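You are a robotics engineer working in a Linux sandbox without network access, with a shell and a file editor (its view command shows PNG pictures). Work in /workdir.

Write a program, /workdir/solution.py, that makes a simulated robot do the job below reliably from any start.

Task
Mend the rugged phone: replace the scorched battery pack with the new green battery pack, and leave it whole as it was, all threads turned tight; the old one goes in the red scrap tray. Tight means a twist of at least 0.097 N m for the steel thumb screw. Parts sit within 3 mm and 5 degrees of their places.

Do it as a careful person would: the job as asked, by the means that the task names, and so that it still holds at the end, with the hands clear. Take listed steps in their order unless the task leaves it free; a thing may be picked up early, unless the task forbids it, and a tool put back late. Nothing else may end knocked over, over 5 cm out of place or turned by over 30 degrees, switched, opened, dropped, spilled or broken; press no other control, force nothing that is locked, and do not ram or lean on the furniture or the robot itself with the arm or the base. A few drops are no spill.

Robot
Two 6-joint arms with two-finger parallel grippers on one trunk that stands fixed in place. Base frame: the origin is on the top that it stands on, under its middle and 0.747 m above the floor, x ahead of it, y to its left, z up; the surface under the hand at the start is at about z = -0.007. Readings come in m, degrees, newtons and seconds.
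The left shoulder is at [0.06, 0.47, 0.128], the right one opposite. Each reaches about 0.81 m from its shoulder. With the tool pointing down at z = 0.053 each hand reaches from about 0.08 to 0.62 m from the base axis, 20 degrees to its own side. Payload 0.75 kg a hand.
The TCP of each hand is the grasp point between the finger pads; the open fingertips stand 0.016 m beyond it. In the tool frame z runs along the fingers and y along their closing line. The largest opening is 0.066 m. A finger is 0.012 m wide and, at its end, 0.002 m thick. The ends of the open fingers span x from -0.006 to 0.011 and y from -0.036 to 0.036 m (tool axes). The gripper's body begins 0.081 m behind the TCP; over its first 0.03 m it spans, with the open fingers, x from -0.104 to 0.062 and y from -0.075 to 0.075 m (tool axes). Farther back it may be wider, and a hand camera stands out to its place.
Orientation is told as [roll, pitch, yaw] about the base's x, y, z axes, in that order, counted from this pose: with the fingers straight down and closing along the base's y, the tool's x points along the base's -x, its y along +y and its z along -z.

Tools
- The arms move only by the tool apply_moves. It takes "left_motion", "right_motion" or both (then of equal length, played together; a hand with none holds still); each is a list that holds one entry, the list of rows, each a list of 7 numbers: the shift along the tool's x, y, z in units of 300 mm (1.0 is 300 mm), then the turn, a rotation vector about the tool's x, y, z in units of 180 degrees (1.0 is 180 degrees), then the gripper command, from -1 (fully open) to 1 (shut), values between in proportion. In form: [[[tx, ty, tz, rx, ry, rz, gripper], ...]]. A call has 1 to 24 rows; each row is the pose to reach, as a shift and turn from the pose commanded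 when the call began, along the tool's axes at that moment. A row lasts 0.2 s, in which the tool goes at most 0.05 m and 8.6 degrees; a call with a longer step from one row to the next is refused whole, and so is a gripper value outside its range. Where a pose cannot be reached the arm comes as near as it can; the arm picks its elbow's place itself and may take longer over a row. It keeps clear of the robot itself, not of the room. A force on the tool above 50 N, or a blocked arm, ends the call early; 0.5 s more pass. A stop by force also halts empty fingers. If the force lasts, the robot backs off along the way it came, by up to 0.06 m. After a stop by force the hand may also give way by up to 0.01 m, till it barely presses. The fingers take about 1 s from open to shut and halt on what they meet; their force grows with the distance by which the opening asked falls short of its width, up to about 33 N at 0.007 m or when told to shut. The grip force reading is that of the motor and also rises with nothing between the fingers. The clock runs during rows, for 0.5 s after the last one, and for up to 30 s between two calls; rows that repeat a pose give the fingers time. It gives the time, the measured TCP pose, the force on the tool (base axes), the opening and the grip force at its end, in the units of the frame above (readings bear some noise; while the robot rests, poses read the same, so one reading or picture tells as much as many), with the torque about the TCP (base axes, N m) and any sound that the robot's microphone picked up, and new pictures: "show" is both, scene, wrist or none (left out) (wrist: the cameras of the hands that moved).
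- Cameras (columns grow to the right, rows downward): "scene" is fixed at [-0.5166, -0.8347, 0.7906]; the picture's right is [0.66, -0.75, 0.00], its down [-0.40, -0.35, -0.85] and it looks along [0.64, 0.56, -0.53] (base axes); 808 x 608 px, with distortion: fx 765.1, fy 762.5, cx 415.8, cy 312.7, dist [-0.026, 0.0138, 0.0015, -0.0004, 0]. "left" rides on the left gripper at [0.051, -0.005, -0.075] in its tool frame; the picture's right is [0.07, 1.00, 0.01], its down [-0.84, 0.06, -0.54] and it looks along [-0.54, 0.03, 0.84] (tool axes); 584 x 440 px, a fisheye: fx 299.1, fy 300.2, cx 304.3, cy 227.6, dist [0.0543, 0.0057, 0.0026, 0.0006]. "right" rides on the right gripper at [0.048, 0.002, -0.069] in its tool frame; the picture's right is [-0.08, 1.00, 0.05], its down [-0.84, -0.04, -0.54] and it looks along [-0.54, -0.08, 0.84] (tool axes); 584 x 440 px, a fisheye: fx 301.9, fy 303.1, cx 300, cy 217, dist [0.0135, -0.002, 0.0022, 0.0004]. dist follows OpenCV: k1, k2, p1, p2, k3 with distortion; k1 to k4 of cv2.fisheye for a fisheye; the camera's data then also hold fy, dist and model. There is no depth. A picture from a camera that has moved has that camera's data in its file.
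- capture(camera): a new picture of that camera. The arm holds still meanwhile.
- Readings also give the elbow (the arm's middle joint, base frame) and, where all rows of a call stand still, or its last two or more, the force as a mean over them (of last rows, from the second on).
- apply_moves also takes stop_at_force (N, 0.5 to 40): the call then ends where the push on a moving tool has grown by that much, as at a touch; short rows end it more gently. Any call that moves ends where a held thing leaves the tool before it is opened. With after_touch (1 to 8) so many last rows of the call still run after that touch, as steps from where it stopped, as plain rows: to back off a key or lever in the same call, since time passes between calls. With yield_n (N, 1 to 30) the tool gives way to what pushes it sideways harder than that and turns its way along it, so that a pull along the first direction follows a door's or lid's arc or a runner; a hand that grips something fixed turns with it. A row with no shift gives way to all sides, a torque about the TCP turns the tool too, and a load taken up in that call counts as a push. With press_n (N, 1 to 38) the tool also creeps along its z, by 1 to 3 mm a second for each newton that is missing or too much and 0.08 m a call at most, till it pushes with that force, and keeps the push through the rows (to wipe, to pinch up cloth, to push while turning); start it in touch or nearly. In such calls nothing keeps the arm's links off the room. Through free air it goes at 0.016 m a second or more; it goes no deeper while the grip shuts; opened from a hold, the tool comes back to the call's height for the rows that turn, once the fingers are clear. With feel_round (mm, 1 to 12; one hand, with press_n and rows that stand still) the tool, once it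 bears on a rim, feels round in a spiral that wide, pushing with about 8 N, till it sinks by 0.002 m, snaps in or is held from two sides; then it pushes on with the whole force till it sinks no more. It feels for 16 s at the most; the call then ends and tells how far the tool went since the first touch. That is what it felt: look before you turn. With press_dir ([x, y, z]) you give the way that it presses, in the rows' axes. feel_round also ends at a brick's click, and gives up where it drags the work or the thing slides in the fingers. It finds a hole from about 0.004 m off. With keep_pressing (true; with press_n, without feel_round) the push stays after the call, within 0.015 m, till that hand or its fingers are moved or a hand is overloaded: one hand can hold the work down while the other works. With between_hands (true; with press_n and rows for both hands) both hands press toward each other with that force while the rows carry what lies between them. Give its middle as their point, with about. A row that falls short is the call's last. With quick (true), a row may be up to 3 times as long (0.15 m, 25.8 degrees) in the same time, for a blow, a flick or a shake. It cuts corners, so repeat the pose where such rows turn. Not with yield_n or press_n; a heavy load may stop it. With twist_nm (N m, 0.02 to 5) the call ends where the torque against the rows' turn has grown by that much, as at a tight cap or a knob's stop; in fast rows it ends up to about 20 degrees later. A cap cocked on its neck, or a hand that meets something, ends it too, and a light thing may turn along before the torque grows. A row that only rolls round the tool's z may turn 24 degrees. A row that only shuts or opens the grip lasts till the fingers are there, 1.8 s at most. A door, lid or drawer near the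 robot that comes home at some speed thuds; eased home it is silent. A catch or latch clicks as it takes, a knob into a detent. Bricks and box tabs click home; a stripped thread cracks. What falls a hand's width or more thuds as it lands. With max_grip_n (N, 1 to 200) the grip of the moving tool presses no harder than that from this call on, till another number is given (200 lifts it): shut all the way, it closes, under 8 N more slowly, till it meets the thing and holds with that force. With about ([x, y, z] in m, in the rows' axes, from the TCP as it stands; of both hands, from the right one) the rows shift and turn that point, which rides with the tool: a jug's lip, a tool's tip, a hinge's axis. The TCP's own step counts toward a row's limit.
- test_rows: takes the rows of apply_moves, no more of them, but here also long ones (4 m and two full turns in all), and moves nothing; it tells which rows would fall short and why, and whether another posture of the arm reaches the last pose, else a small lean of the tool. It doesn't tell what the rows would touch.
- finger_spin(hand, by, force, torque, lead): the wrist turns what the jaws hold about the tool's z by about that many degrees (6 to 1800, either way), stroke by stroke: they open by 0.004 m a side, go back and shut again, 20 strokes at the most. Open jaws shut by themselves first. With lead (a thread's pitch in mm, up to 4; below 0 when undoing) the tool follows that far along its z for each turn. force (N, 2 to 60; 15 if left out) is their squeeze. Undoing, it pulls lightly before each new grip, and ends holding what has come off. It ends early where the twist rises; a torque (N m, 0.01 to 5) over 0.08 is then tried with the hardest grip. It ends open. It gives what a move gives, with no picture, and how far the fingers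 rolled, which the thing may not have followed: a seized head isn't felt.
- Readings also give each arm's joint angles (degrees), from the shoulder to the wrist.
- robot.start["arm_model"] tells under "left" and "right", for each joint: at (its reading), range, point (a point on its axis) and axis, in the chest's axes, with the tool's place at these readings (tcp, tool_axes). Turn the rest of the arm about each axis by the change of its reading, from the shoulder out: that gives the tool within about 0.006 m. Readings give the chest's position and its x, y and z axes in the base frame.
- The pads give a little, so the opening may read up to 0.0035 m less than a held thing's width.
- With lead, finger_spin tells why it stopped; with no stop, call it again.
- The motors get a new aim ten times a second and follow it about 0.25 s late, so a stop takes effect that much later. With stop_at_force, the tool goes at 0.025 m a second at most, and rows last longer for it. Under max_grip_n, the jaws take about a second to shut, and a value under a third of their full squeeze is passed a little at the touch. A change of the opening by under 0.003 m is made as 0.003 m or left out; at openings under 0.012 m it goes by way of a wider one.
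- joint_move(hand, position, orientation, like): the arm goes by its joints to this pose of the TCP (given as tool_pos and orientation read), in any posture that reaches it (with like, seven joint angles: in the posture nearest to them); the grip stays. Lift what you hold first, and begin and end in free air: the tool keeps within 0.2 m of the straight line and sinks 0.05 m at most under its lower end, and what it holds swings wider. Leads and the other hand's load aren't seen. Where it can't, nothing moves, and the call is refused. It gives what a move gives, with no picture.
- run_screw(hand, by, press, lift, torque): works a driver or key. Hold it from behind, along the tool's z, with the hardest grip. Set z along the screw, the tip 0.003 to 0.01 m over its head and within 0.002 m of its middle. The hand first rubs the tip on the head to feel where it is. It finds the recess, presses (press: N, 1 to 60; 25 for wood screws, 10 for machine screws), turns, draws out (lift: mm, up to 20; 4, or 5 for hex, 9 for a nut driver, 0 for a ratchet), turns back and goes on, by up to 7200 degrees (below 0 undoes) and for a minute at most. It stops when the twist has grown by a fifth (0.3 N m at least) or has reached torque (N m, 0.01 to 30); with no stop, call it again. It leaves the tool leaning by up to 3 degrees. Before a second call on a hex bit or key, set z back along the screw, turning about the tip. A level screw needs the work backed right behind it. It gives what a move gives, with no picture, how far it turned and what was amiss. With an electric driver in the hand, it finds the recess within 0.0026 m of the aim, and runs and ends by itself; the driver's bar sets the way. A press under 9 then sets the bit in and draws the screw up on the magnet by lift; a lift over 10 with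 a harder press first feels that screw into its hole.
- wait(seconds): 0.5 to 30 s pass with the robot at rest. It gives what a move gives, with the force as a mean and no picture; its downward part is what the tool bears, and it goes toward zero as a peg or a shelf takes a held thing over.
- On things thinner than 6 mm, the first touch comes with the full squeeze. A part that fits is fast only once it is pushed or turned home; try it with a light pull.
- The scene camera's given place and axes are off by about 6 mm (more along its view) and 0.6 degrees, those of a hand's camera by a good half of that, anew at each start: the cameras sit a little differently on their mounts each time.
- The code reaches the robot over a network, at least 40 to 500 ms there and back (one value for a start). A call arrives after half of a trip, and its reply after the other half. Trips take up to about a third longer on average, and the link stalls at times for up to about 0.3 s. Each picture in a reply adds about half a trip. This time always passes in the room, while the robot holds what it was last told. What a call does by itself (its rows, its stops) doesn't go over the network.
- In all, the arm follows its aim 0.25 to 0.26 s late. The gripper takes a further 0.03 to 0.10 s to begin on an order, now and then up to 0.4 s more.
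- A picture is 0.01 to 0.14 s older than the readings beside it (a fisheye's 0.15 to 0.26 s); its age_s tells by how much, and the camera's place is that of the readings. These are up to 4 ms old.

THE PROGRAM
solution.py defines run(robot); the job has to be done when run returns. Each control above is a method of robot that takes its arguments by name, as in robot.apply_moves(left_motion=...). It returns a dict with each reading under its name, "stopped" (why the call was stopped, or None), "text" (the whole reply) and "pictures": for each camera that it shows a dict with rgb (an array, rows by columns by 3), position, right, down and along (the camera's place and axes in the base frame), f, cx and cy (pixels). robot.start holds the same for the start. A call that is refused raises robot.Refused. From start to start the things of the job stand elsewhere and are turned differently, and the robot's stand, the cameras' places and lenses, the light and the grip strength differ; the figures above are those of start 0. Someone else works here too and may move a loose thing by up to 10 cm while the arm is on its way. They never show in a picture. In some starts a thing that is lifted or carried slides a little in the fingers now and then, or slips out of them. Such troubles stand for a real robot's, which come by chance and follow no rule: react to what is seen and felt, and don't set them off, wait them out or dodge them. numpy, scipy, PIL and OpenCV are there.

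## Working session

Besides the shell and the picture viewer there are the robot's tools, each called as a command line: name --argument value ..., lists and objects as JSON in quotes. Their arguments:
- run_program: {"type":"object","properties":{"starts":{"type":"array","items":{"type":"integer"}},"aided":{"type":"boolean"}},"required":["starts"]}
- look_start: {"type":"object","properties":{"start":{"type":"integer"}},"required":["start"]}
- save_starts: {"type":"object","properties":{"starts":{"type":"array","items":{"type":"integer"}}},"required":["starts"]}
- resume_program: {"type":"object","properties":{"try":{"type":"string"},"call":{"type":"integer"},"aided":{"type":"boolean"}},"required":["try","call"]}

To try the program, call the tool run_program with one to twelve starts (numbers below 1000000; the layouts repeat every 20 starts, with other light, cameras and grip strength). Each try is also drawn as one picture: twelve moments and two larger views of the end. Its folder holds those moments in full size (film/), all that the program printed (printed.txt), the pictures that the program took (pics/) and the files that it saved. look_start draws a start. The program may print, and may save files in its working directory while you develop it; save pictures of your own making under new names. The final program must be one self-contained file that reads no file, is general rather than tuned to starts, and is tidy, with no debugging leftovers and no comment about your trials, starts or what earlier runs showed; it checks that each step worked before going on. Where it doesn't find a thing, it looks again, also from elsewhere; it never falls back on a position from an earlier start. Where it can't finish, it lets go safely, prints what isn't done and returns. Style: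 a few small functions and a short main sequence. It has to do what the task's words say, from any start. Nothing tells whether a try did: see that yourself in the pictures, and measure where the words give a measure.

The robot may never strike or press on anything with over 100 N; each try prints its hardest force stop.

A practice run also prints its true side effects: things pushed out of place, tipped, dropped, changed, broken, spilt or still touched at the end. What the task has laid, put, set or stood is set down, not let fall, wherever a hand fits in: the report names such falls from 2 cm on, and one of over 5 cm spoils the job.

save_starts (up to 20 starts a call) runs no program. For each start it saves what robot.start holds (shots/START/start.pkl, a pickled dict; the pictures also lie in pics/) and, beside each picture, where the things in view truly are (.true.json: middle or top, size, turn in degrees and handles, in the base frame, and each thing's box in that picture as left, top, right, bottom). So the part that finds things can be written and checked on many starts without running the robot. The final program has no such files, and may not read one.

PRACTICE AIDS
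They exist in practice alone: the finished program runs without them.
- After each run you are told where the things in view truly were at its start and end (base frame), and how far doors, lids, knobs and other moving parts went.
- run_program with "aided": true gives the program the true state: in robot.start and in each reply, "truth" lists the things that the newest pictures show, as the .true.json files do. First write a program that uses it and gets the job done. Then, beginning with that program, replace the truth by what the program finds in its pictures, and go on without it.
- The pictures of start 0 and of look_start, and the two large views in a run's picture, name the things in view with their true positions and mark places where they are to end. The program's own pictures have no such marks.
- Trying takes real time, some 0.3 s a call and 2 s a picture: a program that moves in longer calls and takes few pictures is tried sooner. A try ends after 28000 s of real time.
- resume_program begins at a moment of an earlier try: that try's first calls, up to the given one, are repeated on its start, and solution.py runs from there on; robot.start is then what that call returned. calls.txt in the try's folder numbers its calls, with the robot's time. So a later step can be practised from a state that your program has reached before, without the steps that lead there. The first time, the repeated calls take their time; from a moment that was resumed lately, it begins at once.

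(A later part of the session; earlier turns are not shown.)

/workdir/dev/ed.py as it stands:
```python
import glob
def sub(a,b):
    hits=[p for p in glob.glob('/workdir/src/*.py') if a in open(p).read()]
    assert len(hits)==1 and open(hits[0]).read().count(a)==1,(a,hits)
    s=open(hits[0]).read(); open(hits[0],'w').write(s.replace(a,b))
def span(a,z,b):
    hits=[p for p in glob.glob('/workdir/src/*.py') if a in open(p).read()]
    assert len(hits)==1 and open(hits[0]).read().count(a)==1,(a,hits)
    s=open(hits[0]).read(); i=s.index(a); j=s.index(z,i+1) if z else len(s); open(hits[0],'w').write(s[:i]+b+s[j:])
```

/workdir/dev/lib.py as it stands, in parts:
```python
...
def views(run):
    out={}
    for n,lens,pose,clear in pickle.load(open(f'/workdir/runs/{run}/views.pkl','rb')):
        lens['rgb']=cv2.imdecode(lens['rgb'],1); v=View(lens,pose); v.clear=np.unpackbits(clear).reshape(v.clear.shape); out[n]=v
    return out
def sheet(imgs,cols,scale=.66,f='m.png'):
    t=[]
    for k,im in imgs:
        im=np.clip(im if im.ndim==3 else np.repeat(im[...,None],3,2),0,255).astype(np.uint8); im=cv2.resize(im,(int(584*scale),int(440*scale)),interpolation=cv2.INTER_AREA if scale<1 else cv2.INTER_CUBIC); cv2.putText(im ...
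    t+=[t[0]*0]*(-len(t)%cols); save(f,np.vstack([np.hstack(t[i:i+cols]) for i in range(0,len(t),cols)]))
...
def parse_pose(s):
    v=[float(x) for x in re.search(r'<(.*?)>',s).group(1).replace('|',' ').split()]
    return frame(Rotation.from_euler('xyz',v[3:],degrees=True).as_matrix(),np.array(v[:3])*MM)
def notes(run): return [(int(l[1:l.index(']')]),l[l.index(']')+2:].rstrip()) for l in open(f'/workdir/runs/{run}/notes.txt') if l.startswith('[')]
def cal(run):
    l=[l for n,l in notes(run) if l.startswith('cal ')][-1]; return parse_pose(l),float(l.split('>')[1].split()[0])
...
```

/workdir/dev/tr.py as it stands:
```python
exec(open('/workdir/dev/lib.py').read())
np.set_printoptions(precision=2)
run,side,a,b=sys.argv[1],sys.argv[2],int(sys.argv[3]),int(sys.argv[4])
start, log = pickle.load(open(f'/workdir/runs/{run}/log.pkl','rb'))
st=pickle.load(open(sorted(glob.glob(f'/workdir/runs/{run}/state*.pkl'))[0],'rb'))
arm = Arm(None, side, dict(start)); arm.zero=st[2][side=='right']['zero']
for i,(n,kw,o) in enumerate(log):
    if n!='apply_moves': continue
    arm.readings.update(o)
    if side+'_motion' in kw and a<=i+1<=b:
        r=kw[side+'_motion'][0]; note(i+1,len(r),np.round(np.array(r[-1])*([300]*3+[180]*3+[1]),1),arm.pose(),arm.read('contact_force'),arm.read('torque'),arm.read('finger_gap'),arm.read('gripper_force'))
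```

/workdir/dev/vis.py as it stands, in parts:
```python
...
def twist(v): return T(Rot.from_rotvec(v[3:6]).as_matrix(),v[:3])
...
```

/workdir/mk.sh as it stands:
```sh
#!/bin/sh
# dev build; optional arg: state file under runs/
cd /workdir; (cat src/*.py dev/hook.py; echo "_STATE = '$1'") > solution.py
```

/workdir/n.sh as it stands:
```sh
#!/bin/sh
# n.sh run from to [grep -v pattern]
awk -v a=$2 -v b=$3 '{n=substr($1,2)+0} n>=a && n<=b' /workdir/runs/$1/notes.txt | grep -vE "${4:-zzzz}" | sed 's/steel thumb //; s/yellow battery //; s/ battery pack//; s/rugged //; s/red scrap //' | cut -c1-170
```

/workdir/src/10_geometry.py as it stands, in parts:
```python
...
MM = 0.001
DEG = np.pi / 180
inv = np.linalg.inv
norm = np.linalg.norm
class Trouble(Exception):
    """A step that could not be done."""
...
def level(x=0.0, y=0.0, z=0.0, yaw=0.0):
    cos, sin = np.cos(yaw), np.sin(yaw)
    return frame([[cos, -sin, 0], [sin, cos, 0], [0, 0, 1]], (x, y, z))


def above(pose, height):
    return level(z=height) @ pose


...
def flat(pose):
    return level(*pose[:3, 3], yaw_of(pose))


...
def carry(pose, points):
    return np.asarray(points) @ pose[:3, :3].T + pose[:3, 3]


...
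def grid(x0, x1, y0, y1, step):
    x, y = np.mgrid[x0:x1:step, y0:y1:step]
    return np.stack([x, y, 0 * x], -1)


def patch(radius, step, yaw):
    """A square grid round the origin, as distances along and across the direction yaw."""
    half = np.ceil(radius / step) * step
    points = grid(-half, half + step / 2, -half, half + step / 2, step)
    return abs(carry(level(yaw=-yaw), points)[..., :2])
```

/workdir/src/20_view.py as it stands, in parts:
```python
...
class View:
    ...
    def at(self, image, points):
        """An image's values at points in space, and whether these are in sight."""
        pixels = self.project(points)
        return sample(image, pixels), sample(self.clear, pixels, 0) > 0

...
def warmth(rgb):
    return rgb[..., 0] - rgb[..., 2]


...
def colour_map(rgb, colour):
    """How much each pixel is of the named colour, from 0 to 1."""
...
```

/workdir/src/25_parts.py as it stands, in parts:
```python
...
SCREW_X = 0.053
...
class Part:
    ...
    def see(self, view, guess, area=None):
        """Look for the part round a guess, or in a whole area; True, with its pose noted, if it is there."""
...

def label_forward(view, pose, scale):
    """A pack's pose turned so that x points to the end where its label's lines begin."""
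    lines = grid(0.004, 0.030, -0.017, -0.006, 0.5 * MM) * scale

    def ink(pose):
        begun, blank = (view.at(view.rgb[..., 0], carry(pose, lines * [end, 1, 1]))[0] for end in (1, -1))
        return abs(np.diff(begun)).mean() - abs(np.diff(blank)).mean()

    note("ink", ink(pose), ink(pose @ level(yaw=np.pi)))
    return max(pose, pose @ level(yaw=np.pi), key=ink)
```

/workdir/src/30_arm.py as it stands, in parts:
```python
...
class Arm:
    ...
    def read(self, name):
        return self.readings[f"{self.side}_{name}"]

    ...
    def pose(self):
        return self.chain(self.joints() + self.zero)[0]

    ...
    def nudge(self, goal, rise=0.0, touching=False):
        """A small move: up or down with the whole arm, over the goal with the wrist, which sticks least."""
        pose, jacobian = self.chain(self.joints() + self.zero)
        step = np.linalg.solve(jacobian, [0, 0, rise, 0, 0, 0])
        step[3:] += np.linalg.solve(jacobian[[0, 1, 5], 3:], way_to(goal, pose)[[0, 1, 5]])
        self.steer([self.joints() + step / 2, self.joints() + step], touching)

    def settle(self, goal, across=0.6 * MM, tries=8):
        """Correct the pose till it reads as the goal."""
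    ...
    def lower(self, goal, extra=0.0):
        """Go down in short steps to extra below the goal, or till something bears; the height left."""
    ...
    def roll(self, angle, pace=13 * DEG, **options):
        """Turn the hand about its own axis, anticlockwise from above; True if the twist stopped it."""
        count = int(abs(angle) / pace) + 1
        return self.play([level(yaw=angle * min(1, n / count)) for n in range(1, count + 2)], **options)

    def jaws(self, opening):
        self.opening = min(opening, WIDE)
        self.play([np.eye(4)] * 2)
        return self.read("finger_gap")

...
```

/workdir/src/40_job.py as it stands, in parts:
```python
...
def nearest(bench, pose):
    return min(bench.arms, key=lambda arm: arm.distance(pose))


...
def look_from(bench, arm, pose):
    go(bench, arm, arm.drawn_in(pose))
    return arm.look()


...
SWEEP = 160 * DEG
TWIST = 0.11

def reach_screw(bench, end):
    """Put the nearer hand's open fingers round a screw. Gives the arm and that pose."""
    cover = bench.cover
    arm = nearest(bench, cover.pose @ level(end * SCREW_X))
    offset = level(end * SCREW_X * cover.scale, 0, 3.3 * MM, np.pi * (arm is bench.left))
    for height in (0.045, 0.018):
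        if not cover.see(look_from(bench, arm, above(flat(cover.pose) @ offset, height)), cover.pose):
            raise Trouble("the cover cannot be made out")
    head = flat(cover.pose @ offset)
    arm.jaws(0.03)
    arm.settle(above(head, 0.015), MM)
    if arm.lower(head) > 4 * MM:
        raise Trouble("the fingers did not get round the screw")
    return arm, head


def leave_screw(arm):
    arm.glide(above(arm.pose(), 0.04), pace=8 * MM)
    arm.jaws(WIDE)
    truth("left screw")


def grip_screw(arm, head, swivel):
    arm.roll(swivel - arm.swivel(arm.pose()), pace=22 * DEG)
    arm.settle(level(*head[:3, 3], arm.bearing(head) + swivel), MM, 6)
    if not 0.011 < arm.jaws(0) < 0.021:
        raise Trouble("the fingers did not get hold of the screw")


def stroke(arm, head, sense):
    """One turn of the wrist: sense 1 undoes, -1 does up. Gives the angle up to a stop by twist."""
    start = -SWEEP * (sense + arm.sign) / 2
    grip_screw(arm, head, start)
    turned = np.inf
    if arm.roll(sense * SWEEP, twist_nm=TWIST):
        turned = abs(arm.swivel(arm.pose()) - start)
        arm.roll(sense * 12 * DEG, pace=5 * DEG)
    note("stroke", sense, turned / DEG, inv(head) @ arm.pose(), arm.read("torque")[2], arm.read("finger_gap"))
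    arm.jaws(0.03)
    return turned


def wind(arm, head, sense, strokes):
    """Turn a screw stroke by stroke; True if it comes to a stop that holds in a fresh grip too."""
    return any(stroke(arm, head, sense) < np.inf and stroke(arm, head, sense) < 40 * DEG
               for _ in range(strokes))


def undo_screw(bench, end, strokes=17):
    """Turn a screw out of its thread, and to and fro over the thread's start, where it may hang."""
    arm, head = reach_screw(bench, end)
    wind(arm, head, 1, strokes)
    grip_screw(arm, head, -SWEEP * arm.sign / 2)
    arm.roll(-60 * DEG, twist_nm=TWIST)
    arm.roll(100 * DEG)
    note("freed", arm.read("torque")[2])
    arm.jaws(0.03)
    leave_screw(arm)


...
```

```bash
cd /workdir && ./n.sh 025_start6 0 1000
```

```text
[387] up   cov 298 -10 40 y-84 t0 ph 297 3 14 t0 | 303 -67 42 y-128 t0 | 291 45 43 y-90 t0
[388]   lower <0.0 0.8 1.4|0.3 -0.1 -0.1> [0.6, 0.8, 2.2]
[389]   lower <-0.3 0.2 0.4|0.1 -0.0 0.0> [-0.2, 0.7, 0.9]
[390] down cov 298 -10 29 y-84 t1 ph 297 3 14 t0 | 304 -66 34 y-129 t0 | 293 46 34 y-94 t0 [-0.2, 0.7, 0.9]
[396] up   cov 298 -10 40 y-84 t1 ph 297 3 23 t1 | 305 -65 43 y-129 t1 | 293 46 43 y-94 t1
[397]   lower <0.6 -0.1 10.2|0.2 -0.1 -0.1> [2.2, 2.7, -2.6]
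[398]   lower <1.0 0.0 8.8|0.2 -0.3 -0.2> [0.6, -0.3, -1.0]
[399]   lower <1.0 -0.0 5.4|0.1 -0.5 -0.1> [0.8, 1.0, -1.8]
[400] down cov 297 -9 34 y-84 t1 ph 297 3 17 t1 | 304 -66 36 y-129 t1 | 293 46 38 y-94 t1 [0.8, 1.0, -1.8]
[406] up   cov 298 -10 41 y-84 t0 ph 297 5 20 t4 | 305 -67 44 y-129 t0 | 293 46 44 y-95 t0
[407]   lower <0.3 -0.6 10.5|-0.4 -0.3 -0.1> [-0.9, -3.2, 0.0]
[408]   lower <1.0 -0.9 9.3|-0.5 -0.6 -0.0> [2.5, 3.1, 1.3]
[409]   lower <2.1 -1.1 5.5|-0.7 -1.2 -0.1> [2.2, 3.9, 4.0]
[410]   lower <2.5 -1.1 3.8|-1.0 -1.7 0.1> [3.2, 6.5, 7.9]
[411] down cov 299 -8 33 y-84 t4 ph 298 4 20 t4 | 305 -65 35 y-136 t4 | 293 46 43 y-92 t4 [3.2, 6.5, 7.9]
[417] up   cov 300 -10 42 y-84 t2 ph 297 2 14 t0 | 306 -65 43 y-136 t2 | 295 46 47 y-92 t2
[418]   lower <0.4 -0.3 9.8|-0.6 -0.2 -0.2> [0.5, 1.3, 1.8]
[419]   lower <-0.3 1.1 3.9|-0.2 0.1 0.1> [-2.4, -4.1, -0.4]
[420]   lower <0.5 -0.1 1.7|-0.6 -0.2 0.2> [-0.2, -2.0, 0.8]
[421]   lower <0.3 -0.6 0.4|-0.6 -0.1 0.2> [0.5, 0.0, 2.5]
[422] down cov 299 -10 29 y-84 t2 ph 298 3 14 t0 | 305 -66 34 y-134 t0 | 293 46 34 y-108 t0 [0.5, 0.0, 2.5]
[428] up   cov 299 -11 41 y-84 t2 ph 297 1 20 t4 | 304 -66 45 y-133 t4 | 294 45 45 y-108 t2
[429]   lower <-0.2 0.0 10.4|-0.5 0.2 0.0> [-1.3, -0.9, 1.4]
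[430]   lower <-0.1 0.0 10.2|-0.5 0.2 0.0> [-0.3, 0.1, 5.5]
[431] down cov 298 -11 39 y-84 t1 ph 297 1 20 t4 | 304 -66 45 y-133 t4 | 293 45 43 y-108 t1 [-0.3, 0.1, 5.5]
[437] up   cov 299 -10 41 y-84 t0 ph 297 1 20 t4 | 304 -66 45 y-133 t4 | 294 46 44 y-108 t0
[438]   lower <0.1 -1.0 11.2|-0.8 -0.0 0.1> [0.4, 0.7, 1.4]
[439]   lower <0.3 -1.1 9.1|-0.8 -0.1 0.1> [0.7, 1.2, 5.3]
[440]   lower <0.8 -1.3 5.4|-0.9 -0.2 0.1> [0.6, 1.7, 7.4]
[441] down cov 300 -10 34 y-84 t4 ph 298 1 20 t4 | 305 -66 45 y-133 t4 | 293 46 37 y-107 t4 [0.6, 1.7, 7.4]
[447] up   cov 298 -10 39 y-84 t4 ph 297 3 21 t4 | 304 -65 45 y-133 t4 | 293 47 38 y-107 t4
[448]   lower <-0.0 0.3 6.7|-0.2 -0.0 -0.0> [-0.7, -1.2, -1.0]
[449]   lower <0.7 -0.4 4.7|-0.3 -0.2 -0.0> [0.1, -0.4, 0.5]
[450]   lower <0.6 -0.7 1.2|-0.4 -0.2 -0.1> [0.3, -0.4, 1.4]
[451]   lower <0.8 -0.7 0.8|-0.4 -0.2 -0.1> [1.1, -0.6, 2.9]
[452] down cov 299 -9 29 y-84 t2 ph 298 3 14 t0 | 305 -65 34 y-133 t0 | 293 47 34 y-107 t0 [1.1, -0.6, 2.9]
[458] up   cov 297 -12 39 y-84 t2 ph 297 2 14 t0 | 303 -67 44 y-133 t2 | 292 45 40 y-107 t2
[459]   lower <0.8 0.0 4.7|0.0 -0.0 0.1> [-0.4, -1.4, 1.4]
[460]   lower <1.0 -0.3 1.0|-0.2 -0.2 0.0> [0.5, 0.6, 0.6]
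[461]   lower <0.9 -0.4 0.9|-0.2 -0.2 0.0> [0.9, 0.7, 0.6]
[462]   lower <1.7 -0.9 0.5|-0.4 -0.4 0.0> [1.7, 1.8, 4.7]
[463] down cov 299 -9 29 y-84 t1 ph 297 3 14 t0 | 304 -66 34 y-126 t0 | 293 46 34 y-107 t0 [1.7, 1.8, 4.7]
[469] up   cov 298 -10 44 y-84 t1 ph 297 2 14 t0 | 304 -64 48 y-126 t1 | 293 47 46 y-106 t1
[470]   lower <-0.4 0.3 11.3|-0.3 -0.3 0.0> [-2.5, -3.2, 0.3]
[471]   lower <0.5 0.4 6.3|-0.3 -0.5 0.0> [0.2, 2.0, 1.4]
[472]   lower <0.5 -0.5 3.8|-0.4 -0.4 0.0> [-0.1, 0.1, 1.8]
[473]   lower <0.6 -0.8 0.3|-0.5 -0.4 0.1> [0.6, 1.3, 1.9]
[474] down cov 298 -10 29 y-84 t1 ph 297 3 14 t0 | 305 -66 34 y-126 t0 | 293 46 34 y-105 t0 [0.6, 1.3, 1.9]
[477] up   cov 298 -11 40 y-84 t2 ph 297 2 14 t0 | 304 -66 44 y-126 t2 | 293 46 41 y-106 t2
[478]   lower <-0.6 -0.7 6.4|-0.4 -0.3 -0.0> [1.3, 2.9, 0.5]
[479]   lower <0.3 -0.5 3.8|-0.3 -0.4 -0.1> [-0.4, 0.3, 1.2]
[480]   lower <0.3 -0.3 0.7|-0.3 -0.5 -0.0> [0.2, 0.4, 1.9]
[481] down cov 298 -11 29 y-84 t1 ph 298 3 14 t0 | 305 -66 34 y-126 t0 | 293 46 34 y-70 t0 [0.2, 0.4, 1.9]
[487] up   cov 298 -11 38 y-84 t2 ph 297 2 14 t0 | 304 -65 43 y-126 t2 | 293 46 39 y-71 t2
[488]   lower <-0.4 1.6 3.5|0.2 0.3 -0.0> [-1.9, -3.1, 1.2]
[489]   lower <0.7 -0.4 0.9|-0.3 0.0 0.0> [0.8, 0.7, 1.5]
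[490]   lower <0.6 -0.4 0.4|-0.3 0.0 0.0> [0.6, 1.3, 1.5]
[491] down cov 299 -10 29 y-84 t1 ph 298 3 14 t0 | 305 -66 34 y-124 t0 | 293 46 34 y-68 t0 [0.6, 1.3, 1.5]
[497] up   cov 299 -10 41 y-84 t1 ph 297 2 14 t0 | 305 -64 45 y-124 t1 | 293 47 43 y-68 t1
[498]   lower <0.6 0.1 8.9|-0.2 -0.4 -0.0> [-0.1, 0.7, 0.2]
[499]   lower <0.9 -0.6 6.5|-0.3 -0.5 -0.1> [1.8, 3.3, 7.5]
[500] down cov 298 -9 35 y-84 t1 ph 297 2 14 t0 | 305 -64 39 y-125 t1 | 293 48 37 y-68 t1 [1.8, 3.3, 7.5]
[506] up   cov 299 -11 39 y-84 t2 ph 297 2 14 t0 | 306 -66 44 y-124 t2 | 293 45 40 y-68 t2
[507]   lower <-0.5 0.1 7.8|-0.3 0.1 0.0> [0.9, 0.0, 1.6]
[508]   lower <-0.4 -0.0 3.2|-0.2 0.3 0.1> [-0.6, -1.3, 0.6]
[509]   lower <-0.1 0.4 -0.1|-0.2 -0.0 0.0> [1.0, 1.1, 2.6]
[510] down cov 298 -10 29 y-84 t1 ph 298 3 14 t0 | 305 -66 34 y-124 t0 | 293 46 34 y-68 t0 [1.0, 1.1, 2.6]
[516] up   cov 297 -10 42 y-84 t1 ph 297 3 14 t0 | 304 -65 46 y-124 t1 | 292 46 45 y-69 t1
[517]   lower <0.4 1.1 9.1|-0.1 -0.4 -0.0> [0.8, 0.1, 1.3]
[518]   lower <0.0 0.4 5.4|-0.3 -0.4 0.0> [0.5, 0.3, 0.6]
[519]   lower <0.3 -0.0 1.4|-0.3 -0.4 0.1> [1.2, 0.9, 2.2]
[520]   lower <0.3 -0.0 1.4|-0.3 -0.4 0.1> [-0.1, 0.1, 1.6]
[521]   lower <0.8 -0.4 -0.5|-0.4 -0.4 0.1> [-1.1, -2.4, 3.4]
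[522] down cov 298 -10 28 y-84 t1 ph 297 3 14 t0 | 305 -66 34 y-123 t0 | 293 46 34 y-69 t0 [-1.1, -2.4, 3.4]
[525]    TRUE end new green [(0.298, -0.011, 0.026, -84.0, 1)]
[525]    TRUE end cover [(0.298, -0.011, 0.034, -84.0, 1)]
[525]    TRUE end screw [(0.292, 0.046, 0.036, -69.0, 1), (0.304, -0.066, 0.038, -123.0, 1)]
[525]    TRUE end scorched [(0.293, -0.249, 0.008, -70.0, 0)]
[525]    TRUE end phone [(0.297, 0.002, 0.017, -84.0, 1)]
[525]    TRUE end tray [(0.294, -0.252, 0.012, -71.0, 0)]
```

```bash
cd /workdir && python - <<'E'
exec(open('dev/lib.py').read())
V=views('022_start6'); ks=[k for k in V if 42<k<50 or 539<=k<600]
print(ks)
sheet([(k,V[k].rgb) for k in ks[:9]],3,.8)
E
```

```text
[44, 46, 539, 541, 543, 560, 562, 579, 581, 599]
```

View /workdir/pics/m.png

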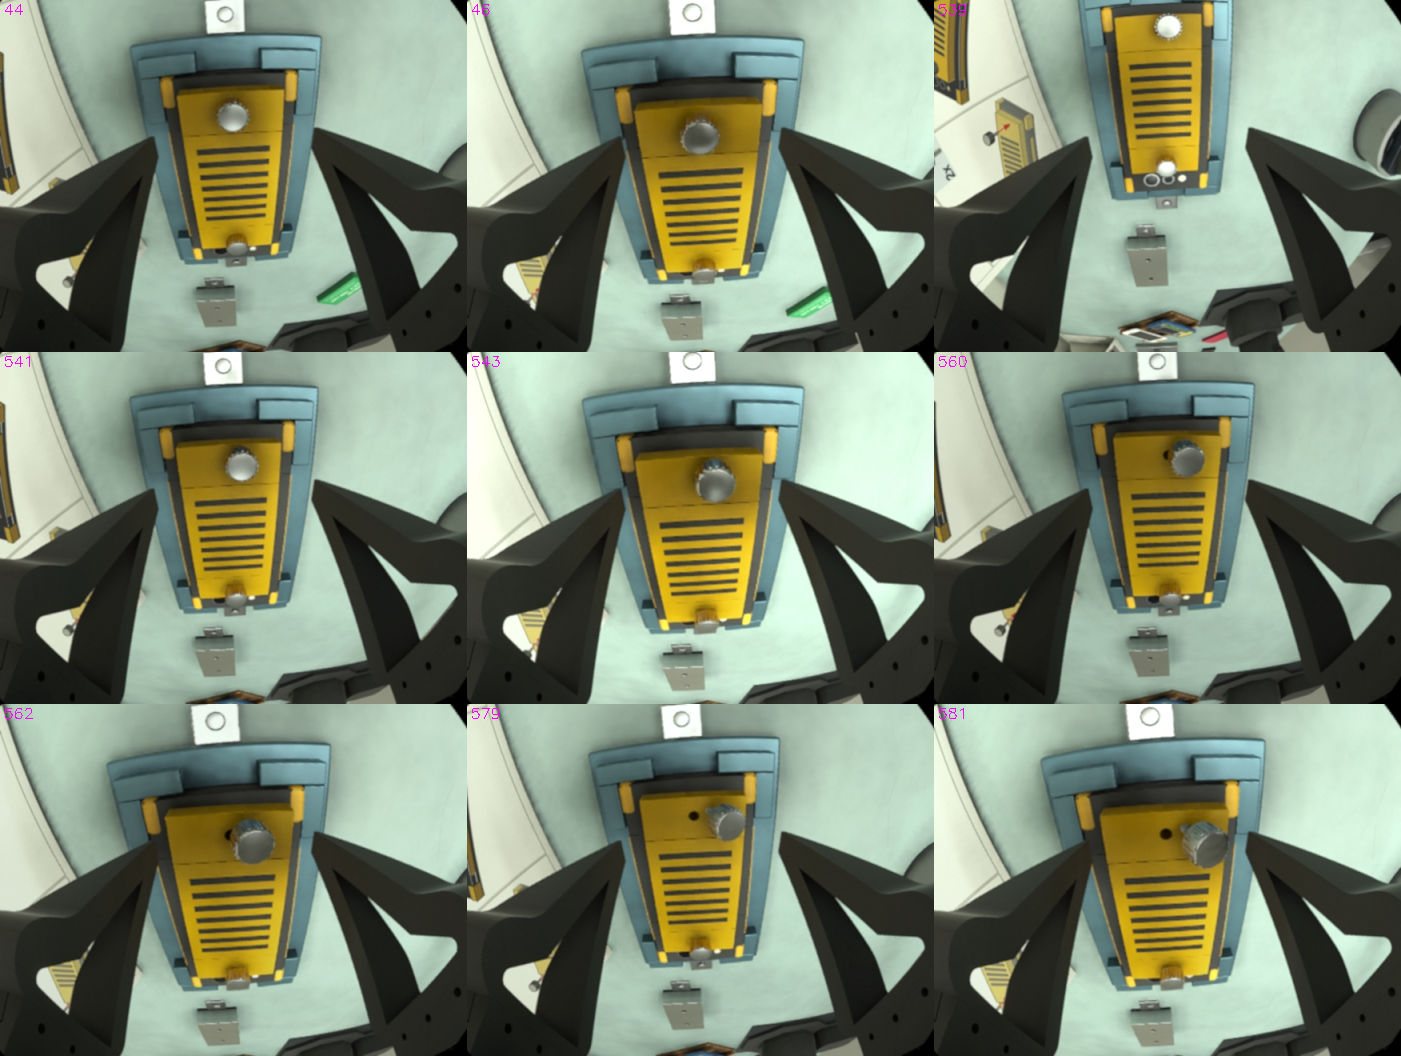

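```bash
cd /workdir && python - <<'E'
exec(open('/workdir/dev/ed.py').read())
sub('''def label_forward(view, pose, scale):''','''def find_head(view, hole, scale, step=0.4 * MM):
    """Where a screw's head shows on the cover, as a shift from its hole."""
    points = grid(-0.03, 0.03, -0.03, 0.03, step)
    yellow, _ = view.at(colour_map(view.rgb, "yellow"), carry(above(hole, 0.011 * scale), points))
    radius = norm(patch(0.012, step, 0), axis=-1) / scale
    head, rim = radius < 0.008, abs(radius - 0.00925) < 0.00125
    scores = cv2.filter2D(yellow, -1, rim / rim.sum() - head / head.sum())
    note("head", points.reshape(-1, 3)[scores.argmax()] / MM, scores.max())
    if scores.max() < 0.4:
        raise Trouble("a screw is not in the cover")
    return points.reshape(-1, 3)[scores.argmax()]


def label_forward(view, pose, scale):''')
E
python - <<'E'
exec(open('dev/lib.py').read())
import os
for run in sorted(os.path.basename(r) for r in glob.glob('runs/022_*')+glob.glob('runs/018_*')):
    V=views(run); _,scale=cal(run); out=[]
    note=lambda *a: out.append('%.1f,%.1f:%.2f'%(a[1][0],a[1][1],a[2]))
    for n,l in notes(run):
        if l.startswith('see cover') and n in V:
            p=parse_pose(l); v=V[n]
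            for end in (1,-1):
                hole=p@level(end*SCREW_X*scale); e=carry(inv(hole),v.pose[:3,3])
                if abs(e[0]*end-.05)<.012 and abs(e[1])<.015 and .125<e[2]<.15 and n>42:
                    try: find_head(v,hole,scale)
                    except Trouble: pass
    print(run,' '.join(out))
E
```

```text
018_start0 -0.4,0.0:0.51 0.8,-0.4:0.42 0.0,-0.4:0.46
018_start13 -0.8,0.0:0.90 0.0,1.2:0.87 -1.2,0.8:0.89
018_start2 -0.8,0.0:0.93 0.4,0.8:0.89 -0.8,0.4:0.91
018_start3 0.0,0.4:0.71 -0.8,-0.8:0.80
018_start8 1.2,0.0:0.92 1.6,0.0:0.89 -1.2,0.8:0.91
018_start9 1.2,0.0:0.92 2.4,4.0:0.83 2.0,4.4:0.80 2.0,4.0:0.83 0.4,-0.8:0.92
022_start10 -1.2,0.4:0.91 0.4,1.2:0.88
022_start11 0.0,1.2:0.78 -1.2,1.2:0.83 0.8,0.0:0.79 -0.4,0.0:0.82 -0.4,-0.8:0.82
022_start4 0.8,0.4:0.67 0.0,0.4:0.66 -0.4,0.8:0.74
022_start5 -1.2,0.0:0.93 0.0,0.8:0.88 -1.2,1.2:0.87
022_start6 -0.8,0.0:0.93 1.2,0.0:0.92 -2.4,6.4:0.79 -0.4,9.6:0.70 -2.8,16.4:0.50 -8.0,10.4:0.60 -7.6,10.0:0.57 -8.0,9.6:0.60 -8.0,9.6:0.60 -24.8,18.0:0.30
022_start7 1.6,0.0:0.93 0.8,0.0:0.89 -1.2,-1.2:0.88
022_start8 1.6,0.4:0.91 -0.8,-0.8:0.93
022_start9 1.2,0.0:0.92 0.4,1.2:0.87
```

```bash
cd /workdir && python - <<'E'
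exec(open('/workdir/dev/ed.py').read())
sub('''    yellow, _ = view.at(colour_map(view.rgb, "yellow"), carry(above(hole, 0.011 * scale), points))
''','''    plan, _ = view.at(warmth(view.rgb), carry(above(hole, 0.011 * scale), points))
    yellow = np.clip(plan / np.percentile(plan, 70), 0, 1)
''')
span('def reach_screw(bench, end):','def leave_screw','''def straddle(arm, head):
    arm.jaws(0.03)
    arm.settle(above(head, 0.015), MM)
    if arm.lower(head) > 4 * MM:
        raise Trouble("the fingers did not get round the screw")


def reach_screw(bench, end):
    """Put the nearer hand's open fingers round a screw, centred first if it sits off its hole."""
    cover = bench.cover
    arm = nearest(bench, cover.pose @ level(end * SCREW_X))
    offset = level(end * SCREW_X * cover.scale, yaw=np.pi * (arm is bench.left))
    for _ in range(4):
        for height in (0.048, 0.021):
            view = look_from(bench, arm, above(flat(cover.pose) @ offset, height))
            if not cover.see(view, cover.pose):
                raise Trouble("the cover cannot be made out")
        hole = flat(cover.pose @ offset)
        head, shift = above(hole, 3.3 * MM), find_head(view, hole, cover.scale)
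        if abs(shift[1]) < 2.5 * MM and norm(shift) < 4 * MM:
            straddle(arm, head)
            return arm, head
        straddle(arm, head @ level(*shift))
        arm.jaws(0)
        for share in (0.5, 0):
            arm.nudge(head @ level(*shift * share))
        arm.settle(head, tries=3)
        arm.jaws(0.03)
        leave_screw(arm)
    raise Trouble("a screw does not sit in its hole")


''')
sub('''    grip_screw(arm, head, -SWEEP * arm.sign / 2)
    arm.roll(-60 * DEG, twist_nm=TWIST)
    arm.roll(100 * DEG)
    note("freed", arm.read("torque")[2])
    arm.jaws(0.03)
    leave_screw(arm)
''','''    stroke(arm, head, -1)
    if wind(arm, head, 1, 2):
        raise Trouble("a screw does not come free")
    leave_screw(arm)
''')
E
./mk.sh 022_start6/state539.pkl
```

```text
(no output)
```

resume_program --try "022_start6" --call 539 --aided true

```text
start 6: the program ran to its end; ended at 1438 s after 286 calls; force stops 0; side effects: none; picture: runs/026_start6/film.png
truly, at the start (base frame, m): new green battery pack middle [0.101, 0.222, 0.005], turned 63.0 degrees; yellow battery cover middle [0.299, -0.01, 0.027], turned -84.0 degrees; steel thumb screw middle [0.293, 0.046, 0.032], turned 139.0 degrees; steel thumb screw middle [0.305, -0.066, 0.031], turned -5.0 degrees; red scrap tray top [0.294, -0.252, 0.002], turned -71.0 degrees; red scrap tray middle [0.294, -0.252, 0.012], turned -71.0 degrees; leaflet middle [0.521, -0.068, 0.124], turned -77.0 degrees; rugged phone middle [0.298, 0.003, 0.014], turned -84.0 degrees; screenless blue phone middle [0.241, 0.522, 0.022], turned -46.0 degrees
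truly, at the end (base frame, m): yellow battery cover middle [0.298, -0.011, 0.027], turned -84.0 degrees; steel thumb screw middle [0.293, 0.046, 0.03], turned 179.0 degrees; steel thumb screw middle [0.304, -0.066, 0.03], turned 180.0 degrees; scorched battery pack middle [0.293, -0.249, 0.008], turned -70.0 degrees; red scrap tray top [0.294, -0.252, 0.002], turned -71.0 degrees; red scrap tray middle [0.294, -0.252, 0.012], turned -71.0 degrees; screenless blue phone middle [0.241, 0.522, 0.022], turned -46.0 degrees; ribbed parts rest middle [0.275, 0.555, 0.008], turned -46.0 degrees; new white screen middle [0.306, 0.585, 0.019], turned -46.0 degrees; rugged phone middle [0.298, 0.003, 0.014], turned -84.0 degrees; red press pad middle [0.075, 0.677, 0.003], turned -122.0 degrees; leaflet middle [0.521, -0.068, 0.124], turned -77.0 degrees
Trouble: a screw does not sit in its hole
The phone is mended.
```

```bash
cd /workdir && ./n.sh 026_start6 0 1000 'new green|tray|scorched|phone|lower|stroke -1 inf|see cover'
```

```text
[543] head [-1.6  6.8 -0. ] 0.5124
[559]    TRUE left screw cover [(0.298, -0.009, 0.028, -84.0, 0)]
[559]    TRUE left screw screw [(0.293, 0.046, 0.034, -99.0, 0), (0.3, -0.068, 0.035, -103.0, 3)]
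[563] head [-1.6  6.  -0. ] 0.4816
[581]    TRUE left screw cover [(0.298, -0.009, 0.027, -83.0, 0)]
[581]    TRUE left screw screw [(0.293, 0.046, 0.034, -99.0, 0), (0.301, -0.068, 0.035, -103.0, 1)]
[585] head [-1.2  5.2 -0. ] 0.4771
[602]    TRUE left screw cover [(0.299, -0.008, 0.027, -82.0, 0)]
[602]    TRUE left screw screw [(0.293, 0.046, 0.034, -99.0, 0), (0.304, -0.068, 0.035, -102.0, 1)]
[606] head [-1.2  4.  -0. ] 0.4816
[622]    TRUE left screw cover [(0.299, -0.01, 0.027, -83.0, 0)]
[622]    TRUE left screw screw [(0.293, 0.046, 0.034, -99.0, 0), (0.305, -0.066, 0.034, -90.0, 0)]
[622] TROUBLE a screw does not sit in its hole
[629] head [1.6 0.8 0. ] 0.5321
[684]    TRUE left screw cover [(0.299, -0.01, 0.027, -84.0, 0)]
[684]    TRUE left screw screw [(0.293, 0.047, 0.034, -99.0, 0), (0.305, -0.065, 0.032, -128.0, 0)]
[684] === next ['tighten the left screw'] t 1153
[689] head [0.  0.4 0. ] 0.6055
[761] stroke -1 134 <-0.0 -0.0 -0.9|-0.0 -0.1 -122.2> 0.3 0.0164
[766] stroke -1 4.548 <-0.5 0.3 -0.7|0.1 0.1 7.6> 0.31 0.0161
[770]    TRUE left screw cover [(0.298, -0.011, 0.027, -84.0, 0)]
[770]    TRUE left screw screw [(0.293, 0.046, 0.03, 179.0, 0), (0.304, -0.066, 0.032, -128.0, 0)]
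[770] === next ['tighten the right screw'] t 1332
[775] head [0. 0. 0.] 0.5536
[809] stroke -1 136.8 <1.1 -0.4 -0.1|-0.2 -0.7 -24.0> 0.32 0.0164
[815] stroke -1 3.38 <0.2 2.1 -0.2|0.1 0.3 109.3> 0.29 0.0164
[819]    TRUE left screw screw [(0.293, 0.046, 0.03, 179.0, 0), (0.304, -0.066, 0.03, 180.0, 0)]
[819] === next ['check the cover'] t 1426
[821] seated? <-0.4 0.7 0.1|-0.4 0.2 0.2>
[821] === next [] t 1432
```

```bash
cd /workdir && python dev/tr.py 026_start6 right 9 18; python - <<'E'
exec(open('dev/lib.py').read())
import os
for run in ('018_start0','022_start4','022_start6','018_start3'):
    V=views(run); _,scale=cal(run)
    for n,l in notes(run):
        if l.startswith('see cover') and n in V and n<560:
            p=parse_pose(l); v=V[n]
            for end in (1,-1):
                hole=p@level(end*SCREW_X*scale); e=carry(inv(hole),v.pose[:3,3])
                if abs(abs(e[0])-.05)<.012 and abs(e[1])<.015 and .1<e[2]<.12 and n>42 and (e[0]*end>0):
                    pts=grid(-0.03, 0.03, -0.03, 0.03, .0004); r=norm(pts,axis=-1)/scale
                    w=v.at(warmth(v.rgb),carry(above(hole,.011*scale),pts))[0]; c=v.at(warmth(v.rgb)/(v.rgb[...,0]+15),carry(above(hole,.011*scale),pts))[0]
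                    print(run,n,[np.array([x[r<.007].mean(),x[abs(r-.0095)<.001].mean(),np.percentile(x,70)]).round(2) for x in (w,c)])
E
```

```text
9 3 [-0.5 -0.9  4.3  0.2 -0.2  0.   0.1] <300.6 -68.7 37.8|-0.4 -0.4 95.6> [-1.1, -0.3, 3.2] [0.01, 0.05, -0.01] 0.0301 0
10 3 [ 1.5  1.4  1.1 -0.4  0.4  0.1  0.1] <299.5 -69.2 37.0|-0.1 -0.4 95.5> [0.3, -0.1, 2.1] [0.06, 0.02, 0.0] 0.0301 0
11 2 [0. 0. 0. 0. 0. 0. 1.] <302.2 -72.0 35.4|-0.2 0.0 95.1> [0.7, -1.7, 1.2] [-0.05, -0.05, -0.26] 0.0167 33.2
12 3 [-6.4 -1.5 -7.8  0.7 -2.  -0.8  1. ] <303.1 -69.8 35.3|-0.0 -0.7 95.2> [1.7, -2.0, -1.3] [-0.14, 0.06, -0.28] 0.0167 33.1
13 3 [-1.5 -4.5 -0.   0.8 -0.5 -0.1  1. ] <303.7 -67.9 35.2|-0.5 -1.1 95.6> [-1.0, -0.3, -0.2] [-0.1, 0.1, -0.23] 0.017 33.1
14 2 [-0.2 -3.3  2.3 -0.6  1.5  0.4  1. ] <304.0 -66.3 35.9|0.1 -0.3 95.7> [-7.0, -8.5, -1.1] [0.02, 0.11, -0.14] 0.0167 32.8
15 3 [ 1.4  0.8 -3.6  0.6  0.2 -0.1  1. ] <304.3 -65.8 36.2|-0.4 -0.1 95.8> [-0.7, 1.7, -1.5] [-0.06, 0.22, -0.17] 0.0167 32.9
16 3 [ 0.5 -0.  -0.2  0.5  0.5  0.1  1. ] <304.6 -66.5 36.6|-0.9 0.4 95.4> [-0.8, -0.7, -2.6] [0.05, 0.03, -0.2] 0.0167 33.1
17 2 [0.  0.  0.  0.  0.  0.  0.1] <305.8 -66.9 37.2|-1.1 0.7 95.6> [-0.4, -0.4, -0.6] [-0.06, 0.05, -0.09] 0.0298 0
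18 7 [ -4.    3.2 -47.7   0.4  -1.   -1.2   0.1] <306.9 -65.5 78.5|-1.5 0.2 95.7> [0.5, 0.6, -3.4] [0.05, -0.02, -0.08] 0.0298 0.2
018_start0 51 [array([ 20.07,  73.14, 103.  ], dtype=float32), array([0.16, 0.6 , 0.65], dtype=float32)]
018_start0 486 [array([18.3 , 57.2 , 97.38], dtype=float32), array([0.17, 0.51, 0.65], dtype=float32)]
022_start4 44 [array([-1.24, 57.1 , 84.79], dtype=float32), array([-0.01,  0.5 ,  0.56], dtype=float32)]
022_start4 385 [array([ 1.63, 58.09, 89.96], dtype=float32), array([0.02, 0.5 , 0.57], dtype=float32)]
022_start6 46 [array([  9.68,  82.02, 118.92], dtype=float32), array([0.09, 0.65, 0.76], dtype=float32)]
022_start6 145 [array([  5.41, 102.46, 134.66], dtype=float32), array([0.03, 0.65, 0.72], dtype=float32)]
022_start6 543 [array([ 47.76,  74.61, 125.  ], dtype=float32), array([0.36, 0.51, 0.76], dtype=float32)]
018_start3 44 [array([ 16.7 ,  78.45, 114.72], dtype=float32), array([0.14, 0.63, 0.77], dtype=float32)]
018_start3 450 [array([ 13.6 ,  66.08, 104.06], dtype=float32), array([0.13, 0.61, 0.77], dtype=float32)]
```

```bash
cd /workdir && python - <<'E'
exec(open('/workdir/dev/ed.py').read())
sub('''view.at(warmth(view.rgb), carry(above(hole, 0.011 * scale), points))''','''view.at(warmth(view.rgb) / (view.rgb[..., 0] + 15), carry(above(hole, 0.011 * scale), points))''')
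sub('''    if scores.max() < 0.4:
        raise Trouble("a screw''','''    if scores.max() < 0.3:
        raise Trouble("a screw''')
sub('''        for share in (0.5, 0):
            arm.nudge(head @ level(*shift * share))
        arm.settle(head, tries=3)
''','''        for across in np.linspace(shift[1], -4 * MM * np.sign(shift[1]), 5)[1:]:
            arm.nudge(head @ level(y=across))
''')
sub('''    stroke(arm, head, -1)
    if wind(arm, head, 1, 2):
        raise''','''    if all(stroke(arm, head, 1, run_up=105 * DEG) < np.inf for _ in range(3)):
        raise''')
span('def stroke(arm, head, sense):','    turned = np.inf','''def stroke(arm, head, sense, run_up=0.0):
    """One turn of the wrist: sense 1 undoes, -1 does up. Gives the angle up to a stop by twist."""
    start = -SWEEP * (sense + arm.sign) / 2
    grip_screw(arm, head, start + sense * run_up)
    if run_up:
        arm.roll(-sense * run_up)
''')
E
./n.sh 022_start10 236 420 'lower|new green|tray' | grep -v "see cover" | cut -c1-150 | head -90
```

```text
[237] stroke 1 inf <0.1 -1.7 0.7|0.2 0.1 29.1> -0.03 0.0168
[244] stroke 1 inf <0.4 -0.9 0.5|0.4 -0.0 30.2> -0.1 0.0168
[250] freed -0.11
[254]    TRUE left screw cover [(0.242, -0.018, 0.02, -97.0, 0)]
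[254]    TRUE left screw screw [(0.249, 0.037, 0.028, -18.0, 0), (0.235, -0.075, 0.028, 128.0, 0)]
[254] === next ['take the cover off'] t 492.2
[263] place cover <84.0 -136.5 2.0|0.0 0.0 83.8> 0
[277] grasp <-0.1 -0.3 -0.2|0.2 0.1 -0.0>
[279] hold <0.2 -0.1 7.3|-0.2 -0.4 0.1>
[282] hold <0.1 -0.1 7.4|-0.1 -0.3 0.1>
[282] lift 0.007598 [-0.37  0.24]
[284]    TRUE picked cover [(0.242, -0.016, 0.035, -97.0, 1)]
[284]    TRUE picked screw [(0.248, 0.041, 0.039, -19.0, 1), (0.235, -0.072, 0.037, 128.0, 1)]
[286] TEXT ['stopped in row 7 (right hand): the held thing left the tool; the commanded pose is now the measured one'] F 2.871
[286] TROUBLE stopped in row 7 (right hand): the held thing left the tool; the commanded pose is now the measured one
[287]    TRUE trouble cover [(0.155, -0.051, 0.007, -99.0, 21)]
[287]    TRUE trouble screw [(0.162, 0.007, 0.01, -22.0, 21), (0.144, -0.106, 0.01, 117.0, 21)]
[287]    TRUE trouble scorched [(0.242, -0.019, 0.017, -97.0, 0)]
[302] place cover <76.0 -196.5 2.0|0.0 0.0 83.8> 0
[313] grasp <-0.1 -2.8 6.7|1.3 0.3 -0.2>
[313] TROUBLE the fingers did not get round the cover
[314]    TRUE trouble cover [(0.155, -0.05, 0.009, -99.0, 23)]
[314]    TRUE trouble screw [(0.162, 0.008, 0.011, -22.0, 23), (0.144, -0.105, 0.011, 117.0, 23)]
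[325] place cover <76.0 -196.5 2.0|0.0 0.0 83.8> 0
[339] grasp <-0.2 -0.5 -0.1|-1.8 0.4 0.1>
[344]    TRUE picked cover [(0.156, -0.05, 0.02, -99.0, 21)]
[344]    TRUE picked screw [(0.163, 0.008, 0.023, -22.0, 21), (0.145, -0.106, 0.023, 117.0, 21)]
[348] hold <0.2 -0.2 7.0|2.0 -0.3 -0.1>
[357]    TRUE released cover [(0.077, -0.198, -0.003, -96.0, 0)]
[357]    TRUE released screw [(0.083, -0.14, 0.005, -18.0, 0), (0.07, -0.253, 0.005, 122.0, 0)]
[362] see scorched pack <165.8 41.0 22.6|0.0 0.0 95.8> score 0.2407 share 1
[364] see scorched pack <397.8 -80.1 -9.1|-4.1 3.5 24.3> score 0.3192 share 0.35
[366] see scorched pack <388.6 -139.3 -0.1|-3.0 -1.1 84.8> score 0.561 share 0.8393
[368] see scorched pack <415.9 -138.2 1.6|-2.3 -1.9 89.7> score 0.5625 share 0.625
[368] scrapped? <129.4 -218.5 -16.5|-2.3 -1.9 7.7>
[370] TEXT [] F 34.8
[371] TEXT [] F 35.38
[372] see scorched pack <466.7 -115.6 -10.3|2.8 -2.0 4.2> score 0.4698 share 0.5682
[372] TROUBLE the scorched pack has moved
[374] TEXT [] F 35.85
[381] see scorched pack <446.3 -123.0 0.2|-2.5 -0.7 83.8> score 0.5889 share 0.6339
[382] TEXT [] F 24.23
[383] see scorched pack <453.9 -80.7 -23.3|3.7 -1.5 83.9> score 0.5559 share 0.7143
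[384] TEXT [] F 37.86
[385] see scorched pack <458.3 -26.3 -47.0|1.7 -0.6 83.8> score 0.5618 share 0.6964
[386] TEXT ['stopped in row 4 (right hand): the arm was blocked (hand on something outside); the commanded pose is now the measured one'] F 17.43
[386] TROUBLE stopped in row 4 (right hand): the arm was blocked (hand on something outside); the commanded pose is now the measured one
[392] TEXT [] F 24.4
[393] TEXT ['stopped in row 6 (right hand): the arm was blocked (hand on something outside); the commanded pose is now the measured one'] F 14.9
[393] TROUBLE stopped in row 6 (right hand): the arm was blocked (hand on something outside); the commanded pose is now the measured one
[401] see scorched pack <376.3 31.2 -47.0|0.0 0.0 99.8> score 0.248 share 1
[404] see scorched pack <425.5 -152.5 3.1|0.0 0.0 11.8> score 0.2642 share 0
[406] see scorched pack <2.9 -6.2 -1.9|-0.3 -0.2 84.9> score 0.2652 share 0.3333
[408] see scorched pack <242.8 -16.1 21.5|0.2 -0.6 83.3> score 0.2723 share 0.9643
[410] see scorched pack <166.8 36.9 21.5|0.0 0.0 99.3> score 0.2442 share 1
[412] see scorched pack <422.5 -151.0 3.1|0.0 0.0 11.3> score 0.2634 share 0
[414] see scorched pack <0.3 -5.6 0.3|-0.5 -0.1 84.6> score 0.2648 share 0.4
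[416] see scorched pack <241.7 -20.9 21.6|0.0 -5.2 82.6> score 0.2766 share 0.9464
[418] see scorched pack <167.2 33.6 21.6|0.0 0.0 98.6> score 0.2428 share 1
[420] see scorched pack <419.5 -149.5 3.1|0.0 0.0 10.6> score 0.2655 share 0
```

```bash
cd /workdir && python - <<'E'
exec(open('dev/lib.py').read())
V=views('022_start10')
sheet([(k,V[k].rgb) for k in (362,366,372)]+[(k,255*colour_map(V[k].rgb,'brown')) for k in (362,366,372)],3,.8)
E
```

```text
(no output)
```

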